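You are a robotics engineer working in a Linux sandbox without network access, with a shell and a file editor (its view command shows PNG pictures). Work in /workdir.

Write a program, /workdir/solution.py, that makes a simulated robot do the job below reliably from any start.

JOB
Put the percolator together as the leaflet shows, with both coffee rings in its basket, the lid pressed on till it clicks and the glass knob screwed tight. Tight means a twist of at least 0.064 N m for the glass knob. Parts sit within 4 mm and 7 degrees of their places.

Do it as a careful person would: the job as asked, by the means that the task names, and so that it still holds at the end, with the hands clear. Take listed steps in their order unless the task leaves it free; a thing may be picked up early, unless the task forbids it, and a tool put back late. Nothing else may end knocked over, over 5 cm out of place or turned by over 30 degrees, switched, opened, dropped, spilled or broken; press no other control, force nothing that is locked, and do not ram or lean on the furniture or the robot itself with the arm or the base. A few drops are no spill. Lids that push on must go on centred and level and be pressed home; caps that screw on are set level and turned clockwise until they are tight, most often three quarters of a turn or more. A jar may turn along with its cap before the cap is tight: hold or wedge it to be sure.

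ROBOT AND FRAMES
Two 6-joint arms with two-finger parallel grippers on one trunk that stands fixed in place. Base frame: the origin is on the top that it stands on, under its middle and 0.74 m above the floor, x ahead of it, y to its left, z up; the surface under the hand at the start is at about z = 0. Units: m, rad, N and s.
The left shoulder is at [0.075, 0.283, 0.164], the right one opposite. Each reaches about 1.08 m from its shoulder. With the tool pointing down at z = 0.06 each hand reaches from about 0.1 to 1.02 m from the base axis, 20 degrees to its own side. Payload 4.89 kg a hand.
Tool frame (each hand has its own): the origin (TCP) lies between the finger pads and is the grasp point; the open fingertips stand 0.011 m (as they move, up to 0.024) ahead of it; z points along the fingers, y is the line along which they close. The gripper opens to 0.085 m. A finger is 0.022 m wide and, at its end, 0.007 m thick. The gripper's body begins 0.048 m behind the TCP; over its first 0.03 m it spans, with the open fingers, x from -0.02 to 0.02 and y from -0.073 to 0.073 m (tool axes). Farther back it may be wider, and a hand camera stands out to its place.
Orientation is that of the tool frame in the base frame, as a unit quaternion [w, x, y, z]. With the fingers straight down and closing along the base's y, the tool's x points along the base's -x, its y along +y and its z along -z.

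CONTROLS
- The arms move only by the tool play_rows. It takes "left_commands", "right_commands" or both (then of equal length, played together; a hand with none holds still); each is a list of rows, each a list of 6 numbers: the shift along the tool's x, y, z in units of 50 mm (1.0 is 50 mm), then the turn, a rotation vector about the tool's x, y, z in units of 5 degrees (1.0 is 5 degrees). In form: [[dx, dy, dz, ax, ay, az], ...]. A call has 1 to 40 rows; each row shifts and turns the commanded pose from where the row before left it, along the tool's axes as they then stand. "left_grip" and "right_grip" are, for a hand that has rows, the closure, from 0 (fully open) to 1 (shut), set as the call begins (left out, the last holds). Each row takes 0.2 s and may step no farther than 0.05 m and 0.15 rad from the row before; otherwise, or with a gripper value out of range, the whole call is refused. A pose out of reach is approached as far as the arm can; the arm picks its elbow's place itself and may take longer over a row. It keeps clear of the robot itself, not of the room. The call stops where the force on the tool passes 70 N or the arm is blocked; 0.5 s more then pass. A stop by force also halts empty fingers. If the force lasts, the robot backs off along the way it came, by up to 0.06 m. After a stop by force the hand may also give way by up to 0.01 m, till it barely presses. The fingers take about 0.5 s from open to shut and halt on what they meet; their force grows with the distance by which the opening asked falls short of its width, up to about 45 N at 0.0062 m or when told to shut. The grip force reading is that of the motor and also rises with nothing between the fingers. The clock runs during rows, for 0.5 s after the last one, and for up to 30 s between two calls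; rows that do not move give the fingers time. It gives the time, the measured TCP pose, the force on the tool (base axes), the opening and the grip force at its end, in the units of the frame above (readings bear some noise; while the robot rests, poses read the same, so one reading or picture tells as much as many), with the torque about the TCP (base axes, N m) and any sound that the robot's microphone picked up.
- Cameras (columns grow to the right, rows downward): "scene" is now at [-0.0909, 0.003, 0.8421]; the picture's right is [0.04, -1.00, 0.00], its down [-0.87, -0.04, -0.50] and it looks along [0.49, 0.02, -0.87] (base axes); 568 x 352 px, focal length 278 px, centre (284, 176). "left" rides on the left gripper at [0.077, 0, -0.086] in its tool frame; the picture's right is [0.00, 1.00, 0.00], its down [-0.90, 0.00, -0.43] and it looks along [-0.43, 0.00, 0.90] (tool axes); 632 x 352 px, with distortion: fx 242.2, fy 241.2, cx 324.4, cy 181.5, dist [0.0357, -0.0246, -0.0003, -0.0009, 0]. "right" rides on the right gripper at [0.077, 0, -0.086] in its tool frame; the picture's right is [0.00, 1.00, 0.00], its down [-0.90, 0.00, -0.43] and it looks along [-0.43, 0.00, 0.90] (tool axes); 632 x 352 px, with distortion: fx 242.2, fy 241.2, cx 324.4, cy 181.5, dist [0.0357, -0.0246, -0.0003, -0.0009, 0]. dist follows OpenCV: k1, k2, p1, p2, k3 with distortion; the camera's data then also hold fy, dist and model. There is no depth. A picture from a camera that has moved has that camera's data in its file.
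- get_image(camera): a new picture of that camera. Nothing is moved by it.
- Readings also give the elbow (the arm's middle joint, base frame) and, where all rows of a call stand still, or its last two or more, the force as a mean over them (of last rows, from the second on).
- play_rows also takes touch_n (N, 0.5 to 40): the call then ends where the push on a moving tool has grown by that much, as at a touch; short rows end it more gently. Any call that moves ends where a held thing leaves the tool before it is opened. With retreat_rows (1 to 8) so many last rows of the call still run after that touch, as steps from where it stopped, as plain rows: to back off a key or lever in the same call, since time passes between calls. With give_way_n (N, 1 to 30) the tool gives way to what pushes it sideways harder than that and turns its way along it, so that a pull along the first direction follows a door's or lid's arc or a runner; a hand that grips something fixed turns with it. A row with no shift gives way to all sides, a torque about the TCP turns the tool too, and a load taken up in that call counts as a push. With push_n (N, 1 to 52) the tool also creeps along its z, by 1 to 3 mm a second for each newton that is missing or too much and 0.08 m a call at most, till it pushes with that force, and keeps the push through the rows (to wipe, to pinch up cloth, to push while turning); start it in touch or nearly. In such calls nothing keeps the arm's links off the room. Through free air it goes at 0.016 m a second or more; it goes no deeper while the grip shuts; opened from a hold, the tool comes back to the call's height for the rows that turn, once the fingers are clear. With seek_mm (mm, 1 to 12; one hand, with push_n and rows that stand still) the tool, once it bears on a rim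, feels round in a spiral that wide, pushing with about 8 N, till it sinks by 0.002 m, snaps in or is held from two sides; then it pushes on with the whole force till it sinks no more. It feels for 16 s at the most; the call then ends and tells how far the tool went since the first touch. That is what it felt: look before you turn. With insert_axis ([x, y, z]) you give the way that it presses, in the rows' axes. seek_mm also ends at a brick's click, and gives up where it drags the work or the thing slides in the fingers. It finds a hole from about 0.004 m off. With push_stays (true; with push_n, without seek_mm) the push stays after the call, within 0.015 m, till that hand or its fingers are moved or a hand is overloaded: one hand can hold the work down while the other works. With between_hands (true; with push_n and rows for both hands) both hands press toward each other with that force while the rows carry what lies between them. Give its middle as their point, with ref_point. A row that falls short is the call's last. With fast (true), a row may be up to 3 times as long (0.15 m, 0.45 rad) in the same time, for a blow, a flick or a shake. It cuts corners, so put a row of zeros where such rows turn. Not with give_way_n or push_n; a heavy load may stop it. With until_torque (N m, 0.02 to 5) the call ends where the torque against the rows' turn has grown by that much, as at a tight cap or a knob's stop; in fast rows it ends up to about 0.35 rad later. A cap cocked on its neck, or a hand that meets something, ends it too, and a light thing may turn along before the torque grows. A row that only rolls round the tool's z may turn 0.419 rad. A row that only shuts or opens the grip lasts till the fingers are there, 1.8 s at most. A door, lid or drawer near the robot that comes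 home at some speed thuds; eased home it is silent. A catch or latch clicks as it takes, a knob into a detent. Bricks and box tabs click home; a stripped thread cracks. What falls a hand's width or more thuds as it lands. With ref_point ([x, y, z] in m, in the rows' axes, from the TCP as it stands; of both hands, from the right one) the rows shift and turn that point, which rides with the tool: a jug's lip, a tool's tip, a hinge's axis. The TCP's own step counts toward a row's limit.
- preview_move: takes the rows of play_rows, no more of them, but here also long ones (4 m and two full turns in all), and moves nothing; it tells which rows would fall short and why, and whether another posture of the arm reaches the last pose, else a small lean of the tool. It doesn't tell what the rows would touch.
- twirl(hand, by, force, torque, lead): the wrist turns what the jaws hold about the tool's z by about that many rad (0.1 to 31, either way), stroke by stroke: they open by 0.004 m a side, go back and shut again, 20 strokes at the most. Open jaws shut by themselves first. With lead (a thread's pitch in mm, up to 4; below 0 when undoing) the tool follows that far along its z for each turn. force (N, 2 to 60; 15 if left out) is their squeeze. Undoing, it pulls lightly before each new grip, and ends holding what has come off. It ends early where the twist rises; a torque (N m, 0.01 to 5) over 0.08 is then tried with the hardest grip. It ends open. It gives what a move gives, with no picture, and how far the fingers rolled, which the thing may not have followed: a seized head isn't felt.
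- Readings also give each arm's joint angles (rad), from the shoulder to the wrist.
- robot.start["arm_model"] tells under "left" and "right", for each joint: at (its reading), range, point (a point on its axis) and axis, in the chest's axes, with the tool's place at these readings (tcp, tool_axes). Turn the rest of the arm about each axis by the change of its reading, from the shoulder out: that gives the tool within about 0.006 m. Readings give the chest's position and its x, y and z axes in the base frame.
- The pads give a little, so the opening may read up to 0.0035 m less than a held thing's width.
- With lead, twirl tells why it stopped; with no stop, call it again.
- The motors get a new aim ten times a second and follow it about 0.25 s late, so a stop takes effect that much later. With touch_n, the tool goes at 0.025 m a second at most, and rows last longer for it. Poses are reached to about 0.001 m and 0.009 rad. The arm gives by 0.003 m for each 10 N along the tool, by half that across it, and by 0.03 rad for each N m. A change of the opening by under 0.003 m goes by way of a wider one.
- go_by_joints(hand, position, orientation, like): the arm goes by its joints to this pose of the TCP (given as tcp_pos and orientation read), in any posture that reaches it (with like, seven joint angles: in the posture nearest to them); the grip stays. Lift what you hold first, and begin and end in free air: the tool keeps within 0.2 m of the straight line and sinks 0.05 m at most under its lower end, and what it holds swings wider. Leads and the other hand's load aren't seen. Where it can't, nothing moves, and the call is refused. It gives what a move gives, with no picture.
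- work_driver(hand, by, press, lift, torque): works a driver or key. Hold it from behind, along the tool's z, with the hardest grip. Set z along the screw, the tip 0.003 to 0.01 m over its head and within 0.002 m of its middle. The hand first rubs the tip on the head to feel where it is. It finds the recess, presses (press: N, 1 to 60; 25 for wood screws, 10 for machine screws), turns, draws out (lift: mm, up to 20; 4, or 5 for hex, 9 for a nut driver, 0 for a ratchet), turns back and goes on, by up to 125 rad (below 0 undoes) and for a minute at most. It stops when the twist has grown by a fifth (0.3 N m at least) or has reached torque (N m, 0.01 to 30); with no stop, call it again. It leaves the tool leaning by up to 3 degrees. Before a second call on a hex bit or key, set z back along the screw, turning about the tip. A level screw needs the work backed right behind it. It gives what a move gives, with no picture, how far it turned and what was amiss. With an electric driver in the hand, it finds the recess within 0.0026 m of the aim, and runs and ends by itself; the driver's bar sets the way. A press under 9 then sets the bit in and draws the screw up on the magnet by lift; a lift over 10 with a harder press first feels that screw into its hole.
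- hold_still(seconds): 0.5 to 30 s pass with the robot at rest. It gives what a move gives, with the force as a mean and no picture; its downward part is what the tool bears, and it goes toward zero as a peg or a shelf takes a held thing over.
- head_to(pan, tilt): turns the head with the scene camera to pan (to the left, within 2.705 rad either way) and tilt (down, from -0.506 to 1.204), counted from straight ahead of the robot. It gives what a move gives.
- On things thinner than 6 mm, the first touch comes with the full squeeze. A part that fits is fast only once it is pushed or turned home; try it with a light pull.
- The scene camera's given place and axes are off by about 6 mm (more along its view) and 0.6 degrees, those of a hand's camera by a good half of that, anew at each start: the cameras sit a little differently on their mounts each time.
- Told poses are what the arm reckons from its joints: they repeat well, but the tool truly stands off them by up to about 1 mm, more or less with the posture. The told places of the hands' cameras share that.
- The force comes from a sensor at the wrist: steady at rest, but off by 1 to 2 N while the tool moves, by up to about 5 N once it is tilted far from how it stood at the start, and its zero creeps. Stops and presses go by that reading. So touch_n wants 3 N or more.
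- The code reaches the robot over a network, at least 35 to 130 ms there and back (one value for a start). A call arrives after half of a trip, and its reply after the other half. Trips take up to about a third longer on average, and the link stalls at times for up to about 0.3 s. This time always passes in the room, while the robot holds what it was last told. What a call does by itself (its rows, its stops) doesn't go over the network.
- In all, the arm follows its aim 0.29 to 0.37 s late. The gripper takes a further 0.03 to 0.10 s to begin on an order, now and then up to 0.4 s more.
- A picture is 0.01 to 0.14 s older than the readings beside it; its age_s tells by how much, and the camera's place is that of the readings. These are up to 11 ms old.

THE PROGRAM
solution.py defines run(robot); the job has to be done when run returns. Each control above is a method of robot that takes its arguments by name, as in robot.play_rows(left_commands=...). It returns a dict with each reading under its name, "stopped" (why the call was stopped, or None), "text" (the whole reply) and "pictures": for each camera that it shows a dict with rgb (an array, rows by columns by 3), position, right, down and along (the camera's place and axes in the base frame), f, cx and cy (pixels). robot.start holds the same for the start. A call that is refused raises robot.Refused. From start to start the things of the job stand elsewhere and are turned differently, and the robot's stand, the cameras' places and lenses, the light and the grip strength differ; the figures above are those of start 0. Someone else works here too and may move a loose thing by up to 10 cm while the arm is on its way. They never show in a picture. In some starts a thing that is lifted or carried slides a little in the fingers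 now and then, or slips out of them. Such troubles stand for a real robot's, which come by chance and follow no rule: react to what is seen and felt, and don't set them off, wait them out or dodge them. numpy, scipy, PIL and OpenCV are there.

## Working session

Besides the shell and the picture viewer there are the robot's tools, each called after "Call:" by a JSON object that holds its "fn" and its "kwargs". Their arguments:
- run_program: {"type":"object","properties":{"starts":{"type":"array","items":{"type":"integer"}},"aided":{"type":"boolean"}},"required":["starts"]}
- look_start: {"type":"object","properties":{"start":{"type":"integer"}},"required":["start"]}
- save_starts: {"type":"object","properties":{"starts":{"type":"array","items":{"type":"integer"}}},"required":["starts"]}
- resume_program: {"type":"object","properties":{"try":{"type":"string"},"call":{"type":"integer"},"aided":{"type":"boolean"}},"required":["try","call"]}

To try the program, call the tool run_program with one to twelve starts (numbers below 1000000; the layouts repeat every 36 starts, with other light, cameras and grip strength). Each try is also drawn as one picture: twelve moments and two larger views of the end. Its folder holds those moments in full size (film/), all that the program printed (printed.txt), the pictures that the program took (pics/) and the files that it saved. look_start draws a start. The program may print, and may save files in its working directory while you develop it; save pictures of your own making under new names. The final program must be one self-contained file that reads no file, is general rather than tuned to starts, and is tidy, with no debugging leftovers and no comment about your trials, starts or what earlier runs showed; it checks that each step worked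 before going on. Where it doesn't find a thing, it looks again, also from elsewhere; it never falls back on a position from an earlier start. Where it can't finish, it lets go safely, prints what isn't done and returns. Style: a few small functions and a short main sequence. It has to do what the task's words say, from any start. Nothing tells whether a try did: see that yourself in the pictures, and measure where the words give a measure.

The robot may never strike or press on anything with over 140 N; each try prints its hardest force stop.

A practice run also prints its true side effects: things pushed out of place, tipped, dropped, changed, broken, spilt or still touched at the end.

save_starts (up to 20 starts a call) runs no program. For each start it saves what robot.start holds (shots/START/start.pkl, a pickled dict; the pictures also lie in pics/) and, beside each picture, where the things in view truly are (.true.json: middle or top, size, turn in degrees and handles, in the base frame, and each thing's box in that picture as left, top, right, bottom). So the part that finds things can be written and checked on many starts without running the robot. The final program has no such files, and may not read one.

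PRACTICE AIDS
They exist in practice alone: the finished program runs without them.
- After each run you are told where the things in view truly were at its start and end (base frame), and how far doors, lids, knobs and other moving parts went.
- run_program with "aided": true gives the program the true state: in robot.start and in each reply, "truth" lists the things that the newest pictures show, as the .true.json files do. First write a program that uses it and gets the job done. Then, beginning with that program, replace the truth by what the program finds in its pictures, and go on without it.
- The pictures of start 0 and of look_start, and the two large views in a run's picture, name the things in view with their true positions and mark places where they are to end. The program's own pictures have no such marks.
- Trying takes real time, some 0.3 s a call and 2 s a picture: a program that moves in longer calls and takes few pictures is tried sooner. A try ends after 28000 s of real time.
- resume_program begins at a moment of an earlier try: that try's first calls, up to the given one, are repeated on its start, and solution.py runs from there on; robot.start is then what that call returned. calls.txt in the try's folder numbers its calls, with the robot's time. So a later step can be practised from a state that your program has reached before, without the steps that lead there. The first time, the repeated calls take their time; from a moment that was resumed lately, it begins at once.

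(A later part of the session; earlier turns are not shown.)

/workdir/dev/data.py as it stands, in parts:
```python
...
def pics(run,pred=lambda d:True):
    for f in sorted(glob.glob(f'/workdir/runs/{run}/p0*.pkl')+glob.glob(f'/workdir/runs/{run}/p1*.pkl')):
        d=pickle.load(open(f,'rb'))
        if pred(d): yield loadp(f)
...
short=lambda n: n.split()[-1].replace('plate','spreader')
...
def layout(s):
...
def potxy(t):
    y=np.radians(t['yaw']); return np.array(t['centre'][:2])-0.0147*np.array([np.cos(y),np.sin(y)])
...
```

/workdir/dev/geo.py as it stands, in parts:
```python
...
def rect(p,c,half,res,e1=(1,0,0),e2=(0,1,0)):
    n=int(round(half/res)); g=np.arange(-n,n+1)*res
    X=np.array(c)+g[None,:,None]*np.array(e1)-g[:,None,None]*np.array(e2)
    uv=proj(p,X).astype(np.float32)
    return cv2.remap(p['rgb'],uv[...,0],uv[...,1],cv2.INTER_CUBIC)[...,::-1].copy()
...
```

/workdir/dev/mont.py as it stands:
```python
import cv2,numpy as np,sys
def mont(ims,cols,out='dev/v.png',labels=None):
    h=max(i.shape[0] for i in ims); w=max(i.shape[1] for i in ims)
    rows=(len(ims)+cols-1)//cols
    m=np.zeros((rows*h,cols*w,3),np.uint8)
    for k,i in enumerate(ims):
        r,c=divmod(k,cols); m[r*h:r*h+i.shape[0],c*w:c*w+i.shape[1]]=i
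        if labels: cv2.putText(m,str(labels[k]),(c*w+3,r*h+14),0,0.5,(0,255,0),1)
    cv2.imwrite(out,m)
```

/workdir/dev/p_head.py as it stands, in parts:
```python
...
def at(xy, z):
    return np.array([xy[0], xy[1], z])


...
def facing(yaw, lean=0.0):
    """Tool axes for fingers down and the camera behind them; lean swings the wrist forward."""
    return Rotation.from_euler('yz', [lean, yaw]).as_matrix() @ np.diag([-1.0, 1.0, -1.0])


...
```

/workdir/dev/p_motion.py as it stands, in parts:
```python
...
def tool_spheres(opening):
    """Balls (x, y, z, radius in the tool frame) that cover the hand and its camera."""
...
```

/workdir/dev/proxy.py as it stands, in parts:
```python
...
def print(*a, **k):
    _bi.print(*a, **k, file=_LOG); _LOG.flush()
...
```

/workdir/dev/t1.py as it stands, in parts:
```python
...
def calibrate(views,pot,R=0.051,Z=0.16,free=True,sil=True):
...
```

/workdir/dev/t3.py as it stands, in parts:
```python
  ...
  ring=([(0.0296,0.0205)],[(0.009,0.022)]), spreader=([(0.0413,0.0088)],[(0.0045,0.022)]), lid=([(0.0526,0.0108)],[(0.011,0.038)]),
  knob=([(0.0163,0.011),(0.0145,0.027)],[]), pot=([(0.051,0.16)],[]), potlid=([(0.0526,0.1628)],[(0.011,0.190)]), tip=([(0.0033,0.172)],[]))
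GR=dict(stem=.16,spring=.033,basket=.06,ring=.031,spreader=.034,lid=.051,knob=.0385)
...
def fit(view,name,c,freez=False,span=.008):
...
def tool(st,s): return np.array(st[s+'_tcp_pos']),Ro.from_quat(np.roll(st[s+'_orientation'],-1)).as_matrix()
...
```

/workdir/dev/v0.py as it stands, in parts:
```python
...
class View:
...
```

Call:
{"fn": "run_program", "kwargs": {"starts": [1]}}

```text
start 1: the program ran to its end; ended at 67 s after 33 calls; force stops 0; side effects: perk lid is still touched; picture: runs/020_start1/film.png
truly, at the start (base frame, m): percolator pot middle [0.309, 0.099, 0.08], turned 16.0 degrees; pump stem middle [0.355, 0.255, 0.084], turned 175.0 degrees; basket spring middle [0.254, 0.422, 0.01], turned 63.0 degrees; coffee basket middle [0.476, 0.256, 0.027], turned 22.0 degrees; coffee filter ring middle [0.432, 0.443, 0.011], turned 1.0 degrees; spreader plate middle [0.181, -0.293, 0.011], turned 67.0 degrees; percolator lid middle [0.368, -0.281, 0.019], turned 122.0 degrees; glass knob middle [0.252, -0.159, 0.016], turned -173.0 degrees; percolator leaflet middle [0.602, -0.041, 0.133], turned -84.0 degrees
truly, at the end (base frame, m): percolator pot middle [0.309, 0.099, 0.08], turned 16.0 degrees; pump stem middle [0.355, 0.255, 0.084], turned 175.0 degrees; basket spring middle [0.254, 0.422, 0.01], turned 63.0 degrees; coffee basket middle [0.476, 0.256, 0.027], turned 22.0 degrees; coffee filter ring middle [0.16, 0.351, 0.011], turned 99.0 degrees; coffee filter ring middle [0.432, 0.443, 0.011], turned 1.0 degrees; spreader plate middle [0.181, -0.293, 0.011], turned 67.0 degrees; percolator lid middle [0.295, 0.094, 0.249], turned 174.0 degrees; glass knob middle [0.252, -0.159, 0.016], turned -173.0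 degrees; percolator leaflet middle [0.602, -0.041, 0.133], turned -84.0 degrees
```

```bash
cd /workdir; grep -v picture runs/020_start1/log.txt; python - <<'E'
import sys; sys.path.insert(0,'dev')
from t3 import *
g=list(pics('020_start1',lambda d:d['tag']=='hi'))[:4]; P=np.array([0.2949,0.0949])
F=[fit(View(d['pic'],np.zeros(6)),'pot',[*P,0],span=.011)[0] for d in g]
A=np.concatenate([np.c_[np.eye(2),tool(d['state'],'right')[1][:2,:2]] for d in g]); b=np.concatenate([f[:2]-P for f in F])*1e3
x=np.linalg.lstsq(A,b,rcond=None)[0]; print('base',x[:2],'tool',x[2:],'res %.2f'%np.std(A@x-b))
E
```

```text
grasp [ 0.3672 -0.2808  0.0508]
grasp [ 0.368  -0.2806  0.0513]
end [0.2959 0.095  0.2808] 0.9055727277111604
base [-2.9  -0.82] tool [-4.53 -2.12] res 0.12
```

```bash
cd /workdir; python - <<'E'
import sys; sys.path.insert(0,'dev')
from t3 import *
np.set_printoptions(precision=2,suppress=True,linewidth=190,sign=' ')
for side in ('right','left'):
  for d in [d for d in pics('018_start1',lambda d:d['side']==side and d['tag']!='quick')][8:12]:
    tp,tR=tool(d['state'],side); p=d['pic']; A=np.array([p['right'],p['down'],p['along']])
    v=View(p,np.zeros(6))
    print(side,(tR.T@(p['position']-tp))*1e3,np.degrees(Ro.from_matrix(tR.T@A.T).as_euler('zxy')),'tool tilt',np.degrees(tR[:2,2]))
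# fingers: do they stay put in the picture?
ds=[d for d in pics('018_start1',lambda d:d['side']=='right' and d['tag']!='quick')][8:12]
from mont import mont
mont([cv2.resize(bgr(d)[215:275,195:275],None,fx=4,fy=4,interpolation=cv2.INTER_CUBIC) for d in ds],4)
for d in ds:
    g=d['pic']['rgb'][...,0].astype(float); m=g[200:280,190:290]<np.median(g[150:200,200:440])*.45
    ys,xs=np.nonzero(m); print(xs.max(),ys[xs>xs.max()-6].min(),end=' | ')
E
```

```text
right [ 75.47  -0.17 -85.72] [ 90.02   0.01 -25.52] tool tilt [ 0.01 -0.23]
right [ 76.7    0.74 -85.83] [ 90.08  -0.13 -25.46] tool tilt [-0.17  0.15]
right [ 78.27   0.08 -86.12] [ 90.05   0.15 -25.45] tool tilt [-0.25  0.33]
right [ 76.65  -1.12 -86.18] [ 90.05   0.14 -25.48] tool tilt [-0.01  0.16]
left [ 75.81  -0.22 -86.01] [ 90.14  -0.05 -25.39] tool tilt [ 0.06  0.25]
left [ 76.3    1.03 -85.85] [ 90.05   0.09 -25.38] tool tilt [-0.11 -0.01]
left [ 77.91   0.34 -86.12] [ 90.     0.06 -25.44] tool tilt [ 0.01 -0.16]
left [ 77.28  -0.88 -85.95] [ 90.14   0.08 -25.56] tool tilt [ 0.11  0.01]
53 27 | 57 29 | 87 58 | 68 43 | 
```

View /workdir/dev/v.png

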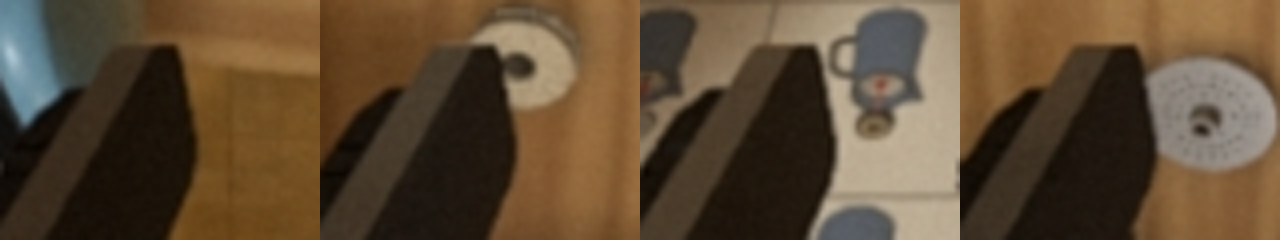

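```bash
cd /workdir
cat >> dev/data.py <<'E'
from scipy.spatial.transform import Rotation as _Ro
_a=np.radians(25.45); CAMAX=np.array([[0,1,0],[-np.cos(_a),0,-np.sin(_a)],[-np.sin(_a),0,np.cos(_a)]])
MODE=['tcp']
_loadp=loadp
def loadp(f):
    d=_loadp(f); s=d['side']; p=d['pic']; st=d['state']
    R=_Ro.from_quat(np.roll(st[s+'_orientation'],-1)).as_matrix()
    if MODE[0]=='told': return d
    p['position']=np.array(st[s+'_tcp_pos'])+R@[.077,0,-.086]
    if MODE[0]=='tcp': p['right'],p['down'],p['along']=CAMAX@R.T
    return d
E
cat > dev/t8.py <<'E'
import sys; sys.path.insert(0,'dev')
from t3 import *
np.set_printoptions(precision=2,suppress=True,linewidth=190,sign=' ')
for run in ('018_start1','018_start3','018_start8'):
    for side in ('right','left'):
      for MODE[0] in ('tcp','pos'):
        ds=list(pics(run,lambda d:d['side']==side and d['tag']!='quick')); P=potxy([t for t in ds[0]['truth'] if short(t['name'])=='pot'][0])
        print(run[4:],side[0],MODE[0],end=' ')
        mount=np.zeros(6); calibrate([View(d['pic'],mount) for d in ds[8:12]],np.r_[P,0],R=.0505,free=False)
        for nm,g in (('lo8',ds[:8]),('hi',ds[8:12])):
            F=[fit(View(d['pic'],mount),'pot',[*P,0],span=.005)[0] for d in g]
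            A=np.concatenate([np.c_[np.eye(2),tool(d['state'],side)[1][:2,:2]] for d in g]); b=np.concatenate([f[:2]-P for f in F])*1e3
            x=np.linalg.lstsq(A,b,rcond=None)[0]; print(nm,'base',x[:2],'tool',x[2:],'res %.2f'%np.std(A@x-b),end=' | ')
        print()
E
sed -i 's/pot=(\[(0.051,0.16)\]/pot=([(0.0505,0.16)]/; s/R=.051,/R=.0505,/' dev/t3.py; python dev/t8.py
```

```text
start1 r tcp lo8 base [-0.84 -0.6 ] tool [-0.39  0.4 ] res 0.24 | hi base [-1.24 -0.54] tool [ 0.   -0.02] res 0.21 | 
start1 r pos lo8 base [-0.87 -0.82] tool [-0.37  0.49] res 0.27 | hi base [-1.65 -0.72] tool [ 0.01 -0.01] res 0.10 | 
start1 l tcp lo8 base [-0.49 -0.28] tool [-0.51  0.1 ] res 0.22 | hi base [-1.29 -0.59] tool [-0.21  0.02] res 0.31 | 
start1 l pos lo8 base [-1.03 -0.46] tool [-0.15  0.03] res 0.23 | hi base [-1.68 -0.79] tool [-0.14  0.05] res 0.20 | 
start3 r tcp lo8 base [ 0.56 -0.51] tool [ 0.32  0.21] res 0.15 | hi base [ 0.33 -0.42] tool [ 0.02 -0.04] res 0.14 | 
start3 r pos lo8 base [ 0.81 -0.58] tool [-0.23  0.39] res 0.40 | hi base [ 0.44 -0.27] tool [-0.03 -0.04] res 0.14 | 
start3 l tcp lo8 base [-0.49  0.62] tool [ 0.4  -0.16] res 0.21 | hi base [-0.93  0.69] tool [-0.3  -0.14] res 0.37 | 
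start3 l pos lo8 base [-0.54  0.57] tool [ 0.68 -0.08] res 0.22 | hi base [-1.05  0.56] tool [-0.18 -0.06] res 0.27 | 
start8 r tcp lo8 base [-0.46  0.09] tool [ 0.12  0.28] res 0.24 | hi base [-1.23  0.08] tool [-0.08  0.05] res 0.22 | 
start8 r pos lo8 base [-0.54  0.2 ] tool [ 0.24  0.19] res 0.19 | hi base [-1.29  0.22] tool [-0.03  0.05] res 0.08 | 
start8 l tcp lo8 base [-0.01  0.4 ] tool [ 0.88  0.37] res 0.26 | hi base [-0.4  -0.12] tool [-0.05  0.05] res 0.22 | 
start8 l pos lo8 base [-0.39  0.3 ] tool [ 0.68  0.55] res 0.32 | hi base [-0.52  0.27] tool [-0.01  0.01] res 0.09 | 
```

```bash
cd /workdir; python dev/t3.py; python dev/t4.py | grep -v "^  near mean" | cut -c1-175
```

```text
== stem 12
  top mean [-0.05  1.49  0.1   0.58] sd [0.57 0.79 0.25 0.12] minq 0.29;  far mean [-0.44  1.13  0.31  0.66] sd [0.33 0.41 0.11 0.08] minq 0.52
  top+cal  [ 0.23 -0.32]+-[0.74 0.48] max 1.8  near+cal [ 0.46 -0.32]+-[0.69 0.48] max 1.9
  top+pair [ 0.03 -1.17]+-[0.72 0.64] max 2.3  hand raw z [ 0.05 -0.95]+-[0.53 0.85] max 2.1  hand cal [ 0.17 -0.43]+-[0.57 0.6 ] max 1.4
== spring 13
  top mean [-0.46  0.14  0.04  0.76] sd [0.67 0.66 0.13 0.08] minq 0.54;  far mean [-0.08 -0.11 -0.15  0.77] sd [0.46 0.41 0.11 0.05] minq 0.69
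  top+cal  [0.84 0.02]+-[0.61 0.49] max 1.9  near+cal [0.44 0.02]+-[0.37 0.49] max 1.2
  top+pair [0.18 0.16]+-[0.66 0.5 ] max 1.6  hand raw z [-0.35  0.13]+-[0.82 0.61] max 1.8  hand cal [0.58 0.14]+-[0.51 0.57] max 1.6
== basket 12
  top mean [0.01 0.31 0.21 0.89] sd [0.4  0.41 0.14 0.02] minq 0.84;  far mean [ 1.13 -0.29 -0.43  0.5 ] sd [0.53 0.32 0.22 0.1 ] minq 0.33
  top+cal  [ 0.73 -0.21]+-[0.29 0.42] max 1.5  near+cal [-0.93 -0.21]+-[0.75 0.42] max 2.4
  top+pair [ 0.59 -0.15]+-[0.39 0.45] max 1.5  hand raw z [2.48 1.89]+-[1.69 1.6 ] max 4.7  hand cal [0.84 2.55]+-[0.77 0.71] max 4.1
== ring 23
  top mean [0.16 0.4  0.05 0.63] sd [0.55 0.7  0.18 0.07] minq 0.41;  far mean [ 0.57 -0.01  0.24  0.58] sd [0.51 0.39 0.22 0.06] minq 0.45
  top+cal  [ 0.34 -0.23]+-[0.63 0.42] max 1.6  near+cal [-0.09 -0.23]+-[0.52 0.42] max 1.1
  top+pair [-0.38  0.14]+-[0.89 0.7 ] max 4.3  hand raw z [-4.36 -0.53]+-[1.97 1.08] max 7.8  hand cal [-4.46  0.09]+-[2.61 1.  ] max 9.6
== spreader 12
  top mean [-0.11 -0.42 -0.01  0.89] sd [0.55 0.78 0.11 0.02] minq 0.86;  far mean [ 0.14  0.24 -0.1   0.73] sd [0.44 0.57 0.14 0.05] minq 0.64
  top+cal  [0.84 0.35]+-[0.41 0.38] max 1.4  near+cal [0.34 0.35]+-[0.43 0.38] max 1.1
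  top+pair [-0.11  0.38]+-[0.6  0.72] max 2.8  hand raw z [1.06 0.25]+-[0.84 0.83] max 2.6  hand cal [-0.08 -0.46]+-[0.7  0.52] max 1.5
== lid 12
  top mean [-0.27 -0.71 -0.06  0.68] sd [0.33 0.59 0.12 0.06] minq 0.58;  far mean [-0.21  0.07  0.13  0.78] sd [0.32 0.54 0.09 0.03] minq 0.73
  top+cal  [1.   0.36]+-[0.53 0.46] max 2.2  near+cal [0.8  0.36]+-[0.64 0.46] max 2.0
  top+pair [0.46 0.44]+-[0.6  0.75] max 2.1  hand raw z [1.1  0.29]+-[0.76 0.64] max 3.0  hand cal [ 0.37 -0.44]+-[0.49 0.32] max 1.3
== knob 12
  top mean [-0.31 -0.61 -1.    0.71] sd [0.71 0.64 0.38 0.05] minq 0.63;  far mean [0.18 0.22 0.11 0.69] sd [0.4  0.41 0.17 0.06] minq 0.55
  top+cal  [ 0.26 -0.13]+-[0.69 0.62] max 1.4  near+cal [-0.43 -0.13]+-[0.98 0.62] max 2.4
  top+pair [-0.24 -0.23]+-[0.67 0.72] max 1.8  hand raw z [-0.56 -0.3 ]+-[1.43 0.45] max 2.9  hand cal [-0.2  -0.88]+-[1.11 0.82] max 2.5
```

```bash
cd /workdir
python - <<'E'
import sys; sys.path.insert(0,'dev')
from data import *; from mont import mont; from geo import *
ims=[]
for run in ['016_start2','017_start6','017_start8','017_start11','017_start12']:
    for tag in ('nadir spring','nadir basket','nadir ring','nadir ring2','nadir spreader','nadir lid','nadir knob','after knob'):
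        d=list(pics(run,lambda d:d['tag']==tag))[-1]
        t=[t for t in d['truth'] if short(t['name'])=='pot'][0]
        ims.append(rect(d['pic'],[*potxy(t),0.172],.04,.04/85))
mont(ims,8)
E
```

```text
(no output)
```

View /workdir/dev/v.png

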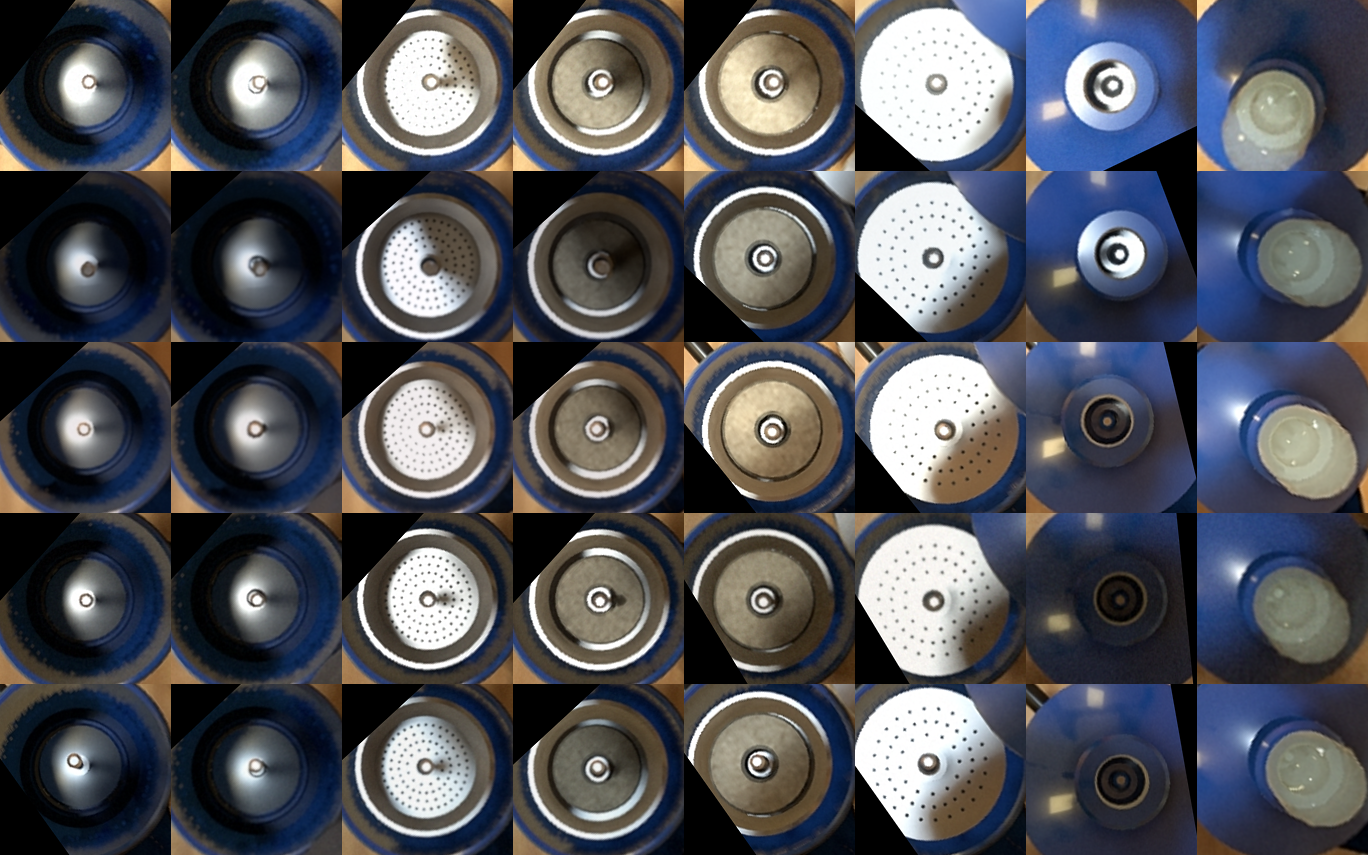

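```bash
cd /workdir; cat dev/p_head.py dev/p_motion.py > /tmp/pm.py; python - <<'E'
import sys; sys.path.insert(0,'dev'); sys.path.insert(0,'/tmp')
from data import *; import pm
K={p.name:p for p in pm.LEAFLET_ORDER}; res=[]; LF=[]
for s in range(36):
    L=layout(s); lf=[t for t in L if t['name']=='percolator leaflet'][0]; LF.append([*lf['centre'][:2],lf['yaw']])
    a=np.radians(lf['yaw']); u=np.array([np.cos(a),np.sin(a),0]); v=np.array([-np.sin(a),np.cos(a),0])
    Z,U,S=np.meshgrid(np.linspace(0,.265,30),np.linspace(-.21,.21,60),[-1,1]); P=np.r_[lf['centre'][:2],0]+U[...,None]*u+(S*.0965*(1-Z/.265))[...,None]*v+Z[...,None]*[0,0,1]; P=P.reshape(-1,3)
    for t in L:
        n=short(t['name'])
        if n in K:
            g=[]
            for yaw in (0,.6,-.6,1.57,-1.57):
                b=pm.tool_spheres(K[n].gap); c=pm.at(t['centre'],K[n].grasp)+b[:,:3]@pm.facing(yaw).T
                g.append((np.linalg.norm(c[:,None]-P,axis=2).min(1)-b[:,3]).min())
            res.append((round(g[0],3),s,n,t['centre'][:2],np.round(g[1:],3)))
for r in sorted(res,key=lambda r:r[0])[:8]: print(r)
LF=np.array(LF); print(LF.min(0),LF.max(0), lf['size'])
E
```

```text
(np.float64(0.01), 34, 'spring', [0.523, 0.126], array([ 0.029,  0.029, -0.018,  0.041]))
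(np.float64(0.018), 17, 'ring', [0.5, 0.463], array([ 0.028,  0.018, -0.017,  0.028]))
(np.float64(0.019), 35, 'ring', [0.552, 0.267], array([0.011, 0.039, 0.015, 0.046]))
(np.float64(0.037), 21, 'knob', [0.507, -0.148], array([0.019, 0.02 , 0.001, 0.001]))
(np.float64(0.041), 1, 'basket', [0.476, 0.256], array([0.03 , 0.065, 0.03 , 0.065]))
(np.float64(0.05), 32, 'knob', [0.472, -0.158], array([0.032, 0.032, 0.014, 0.014]))
(np.float64(0.051), 6, 'ring', [0.489, 0.112], array([0.029, 0.028, 0.01 , 0.01 ]))
(np.float64(0.051), 18, 'ring', [0.364, -0.051], array([0.028, 0.032, 0.012, 0.012]))
[   0.531   -0.172 -105.   ] [  0.67   0.19 -81.  ] [0.42, 0.193, 0.265]
```

```bash
cd /workdir && ls dev runs && cat dev/p_head.py dev/p_motion.py
```

```text
dev:
a1.py
a2.py
a3.py
a4.py
collect.py
data.py
e1.py
e2.py
e2e.pkl
e3.py
e4.py
e5.py
e6.py
e7.py
e8.py
e9.py
geo.py
lay.png
lib0.py
m0.png
m1.png
m2.png
mont.py
motion.py
mounts.pkl
ov.py
ov.txt
ov2.py
p_head.py
p_motion.py
proxy.py
t1.py
t2.py
t3.py
t4.py
t5.py
t6.py
t7.py
t8.py
tr.py
v.png
v0.py
v2.png

runs:
002_start1
004_start0
005_start0
006_start0
007_start0
008_start0
009_start0
010_start0
011_start0
012_start0
013_start0
014_start1
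014_start23
015_start0
016_start1
016_start2
016_start21
016_start23
017_start10
017_start11
017_start12
017_start3
017_start4
017_start5
017_start6
017_start7
017_start8
017_start9
018_start1
018_start3
018_start8
019_start1
019_start8
020_start1
"""Puts the percolator together: stem, spring, basket, two coffee rings, spreader, lid, knob."""
from dataclasses import dataclass

import cv2
import numpy as np
from scipy import ndimage
from scipy.optimize import least_squares
from scipy.spatial.transform import Rotation


@dataclass(frozen=True)
class Part:
    """Sizes of a part in m. Heights count from the part's foot, mouth, release and seat from the table."""
    name: str
    radius: float
    height: float
    grasp: float = 0.0     # height of the TCP when it holds the part
    width: float = 0.0     # what the fingers close on
    gap: float = 0.0       # opening of the fingers on the way to it
    mouth: float = 0.0     # where its foot first meets the work
    release: float = 0.0   # where its foot is when the fingers let go
    seat: float = 0.0      # where its foot ends up


POT = Part('pot', 0.0625, 0.160)
STEM = Part('stem', 0.040, 0.168, 0.160, 0.0066, 0.040, 0.162, 0.004, 0.004)
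SPRING = Part('spring', 0.0068, 0.020, 0.033, 0.0137, 0.034, 0.172, 0.112, 0.068)
BASKET = Part('basket', 0.0395, 0.054, 0.060, 0.0133, 0.030, 0.172, 0.088, 0.088)
RING = Part('ring', 0.029, 0.022, 0.031, 0.0590, 0.076, 0.172, 0.134, 0.092)
SPREADER = Part('spreader', 0.040, 0.022, 0.034, 0.0175, 0.038, 0.166, 0.136, 0.136)
LID = Part('lid', 0.0515, 0.038, 0.051, 0.0398, 0.060, 0.162, 0.153, 0.152)
KNOB = Part('knob', 0.016, 0.033, 0.0385, 0.0320, 0.056, 0.190, 0.1877, 0.183)
LEAFLET_ORDER = (STEM, SPRING, BASKET, RING, RING, SPREADER, LID, KNOB)

UP = np.array([0.0, 0.0, 1.0])
STILL = [0.0] * 6
FULL_OPENING = 0.085
CAMERA_AT = np.array([0.077, 0.0, -0.086])
CRUISE = 0.31
UPRIGHT_REACH = 0.255


class Trouble(Exception):
    """A step that could not be done."""


def at(xy, z):
    return np.array([xy[0], xy[1], z])


def heading(angle):
    return np.array([np.cos(angle), np.sin(angle)])


def distance(a, b):
    return float(np.hypot(a[0] - b[0], a[1] - b[1]))


def facing(yaw, lean=0.0):
    """Tool axes for fingers down and the camera behind them; lean swings the wrist forward."""
    return Rotation.from_euler('yz', [lean, yaw]).as_matrix() @ np.diag([-1.0, 1.0, -1.0])


def turn_between(a, b):
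    return Rotation.from_matrix(a.T @ b).as_rotvec()


# ---------------------------------------------------------------- moving

class Arm:
    """One arm, moved by poses (position, axes) in the base frame."""

    def __init__(self, robot, side):
        self.robot, self.side, self.reading = robot, side, robot.start
        self.sign = 1 if side == 'left' else -1
        self.base = np.array(robot.start['arm_model'][side]['point'][0][:2])
        self.aim = self.pose()

    def read(self, name):
        return self.reading[f'{self.side}_{name}']

    def pose(self):
        return np.array(self.read('tcp_pos')), Rotation.from_quat(np.roll(self.read('orientation'), -1)).as_matrix()

    def polar(self, xy):
        d = np.array(xy[:2]) - self.base
        return np.arctan2(d[1], d[0]), np.hypot(*d)

    def middle_yaw(self, xy):
        """The yaw at which the wrist is in the middle of its range over that place."""
        angle, r = self.polar(xy)
        return angle + self.sign * np.arcsin(0.133 / max(r, UPRIGHT_REACH))

    def yaw(self):
        joints, y = self.read('joint angles'), self.aim[1][:, 1]
        rough = self.sign * (joints[6] - joints[0])
        return rough + (np.arctan2(-y[0], y[1]) - rough + np.pi) % (2 * np.pi) - np.pi

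    def rows(self, poses, step, turn_step=0.14):
        rows, (p, axes) = [], self.aim
        for q, goal in poses:
            turn = turn_between(axes, goal)
            n = int(max(np.linalg.norm(q - p) / step, np.linalg.norm(turn) / turn_step)) + 1
            for i in range(n):
                now = axes @ Rotation.from_rotvec(turn * i / n).as_matrix()
                rows.append([*(now.T @ (q - p) / n / 0.05), *(np.degrees(turn / n) / 5)])
            p, axes = q, goal
        return np.array(rows).tolist()

    def play(self, rows, **options):
        self.reading = self.robot.play_rows(**{f'{self.side}_commands': rows}, **options)
        return self.reading['stopped']

    def reaches(self, poses):
        reply = self.robot.preview_move(**{f'{self.side}_commands': self.rows(poses, 0.5, 1.5)})
        return 'fall short' not in reply['text']

    def follow(self, poses, step=0.04, **options):
        """Goes through the poses; tells whether it arrived."""
        rows = self.rows(poses, step) + [STILL]
        stopped = any(self.play(rows[i:i + 40], **options) for i in range(0, len(rows), 40))
        (p, axes), (goal, goal_axes) = self.pose(), poses[-1]
        aligned = np.linalg.norm(turn_between(axes, goal_axes)) < 0.025
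        arrived = not stopped and aligned and np.linalg.norm(p - goal) < 0.004
        self.aim = (goal if arrived else p, goal_axes if aligned else axes)
        return arrived

    def move(self, p, axes=None, **options):
        return self.follow([(np.array(p, float), self.aim[1] if axes is None else axes)], **options)

    def feel(self, p):
        """Moves slowly; tells whether it met something before p."""
        return not self.move(p, step=0.005, touch_n=4)

    def line_up(self, p, axes):
        """Comes to p along the fingers in short steps, correcting what the joints leave off."""
        for back in (0.009, 0.006, 0.003, 0.0):
            goal = p - back * axes[:, 2]
            self.move(goal, axes)
            q, now = self.pose()
            if back:
                self.aim = (goal + 0.7 * (q - goal), axes @ Rotation.from_rotvec(0.4 * turn_between(axes, now)).as_matrix())

    def grip(self, opening):
        self.play([STILL], **{f'{self.side}_grip': float(np.clip(1 - opening / FULL_OPENING, 0, 1))})
        return self.read('opening')

    def holds(self, part):
        return abs(self.read('opening') - part.width) < 0.004 and self.read('grasp_force') > 5

    def route(self, p, yaw, lean=0.0, height=CRUISE):
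        """Up, round the arm's own base and clear of the trunk, then down to p."""
        start, axes = self.aim
        first = np.array([*self.polar(start), max(start[2], height), self.yaw(), 0.0])
        last = np.array([*self.polar(p), max(p[2], height), yaw, lean])
        first[1], last[1] = max(first[1], UPRIGHT_REACH), max(last[1], UPRIGHT_REACH)
        poses = [(at(self.base + first[1] * heading(first[0]), first[2]), axes)]
        for t in np.linspace(0, 1, 7)[1:]:
            angle, r, z, *turn = first + t * (last - first)
            xy = self.base + r * heading(angle)
            xy *= max(1.0, min(0.16, np.hypot(*p[:2])) / np.hypot(*xy))
            poses.append((at(xy, z), facing(*turn)))
        return poses + [(np.array(p, float), facing(yaw, lean))]

    def travel(self, p, yaw, lean=0.0, height=CRUISE):
        return self.follow(self.route(p, yaw, lean, height))

    def park(self):
        spot = at(self.base + 0.42 * heading(self.sign * -0.15), 0.36)
        if np.linalg.norm(self.aim[0] - spot) > 0.01:
            self.travel(spot, self.middle_yaw(spot), height=0.36)


def tool_spheres(opening):
    """Balls (x, y, z, radius in the tool frame) that cover the hand and its camera."""
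    half = opening / 2
    side = [(0, half + 0.006, 0.012, 0.012), (0, half + 0.007, -0.008, 0.014),
            (0, half / 2 + 0.028, -0.032, 0.02), (0, 0.055, -0.062, 0.022)]
    body = [(0, 0, -0.09, 0.045), (0, 0, -0.15, 0.045), (0, 0, -0.21, 0.06), (0.077, 0, -0.098, 0.034)]
    return np.array(side + [(x, -y, z, r) for x, y, z, r in side] + body)


def clearance(p, axes, opening, obstacles):
    """Least gap between the hand at that pose and upright cylinders (xy, radius, height)."""
    balls = tool_spheres(opening)
    centres = p + balls[:, :3] @ axes.T
    gaps = [np.hypot(np.maximum(np.hypot(*(centres[:, :2] - xy).T) - radius, 0),
                     np.maximum(centres[:, 2] - height, 0)) - balls[:, 3] for xy, radius, height in obstacles]
    return float(np.min(gaps)) if gaps else 1.0


def grasp_pose(part, xy, axes):
    """TCP position at which the fingertips are as deep on the part as in an upright grasp."""
    return at(xy, part.grasp - 0.022) - 0.022 * axes[:, 2]


def plan_grasp(arm, part, xy, obstacles):
    """Yaw and lean that the arm reaches, with room round the hand. Near its base the hand has to lean."""
    angle, r = arm.polar(xy)
    middle = arm.middle_yaw(xy)
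    upright = [(middle + turn, 0.0) for turn in np.arange(-2.6, 2.7, 0.2) if r > UPRIGHT_REACH - 0.05]
    leaning = [(angle + turn, lean) for turn in (0, -0.35, 0.35) for lean in (0.25, 0.42, 0.58, 0.72) if r < UPRIGHT_REACH]

    def cost(choice):
        yaw, lean = choice
        axes = facing(yaw, lean)
        room = clearance(grasp_pose(part, xy, axes), axes, part.gap, obstacles)
        toward_leaflet = np.interp(xy[0], [0.3, 0.42], [0.1, 1.0]) * abs(yaw)
        return 100 * max(0.025 - room, 0) + (3 + lean + abs(yaw - angle) if lean else toward_leaflet)

    for yaw, lean in sorted(upright, key=cost)[:4] + sorted(leaning, key=cost):
        axes = facing(yaw, lean)
        p = grasp_pose(part, xy, axes)
        if arm.reaches(arm.route(p - 0.09 * axes[:, 2], yaw, lean) + [(p - 0.006 * UP, axes)]):
            return yaw, lean
    return None
```

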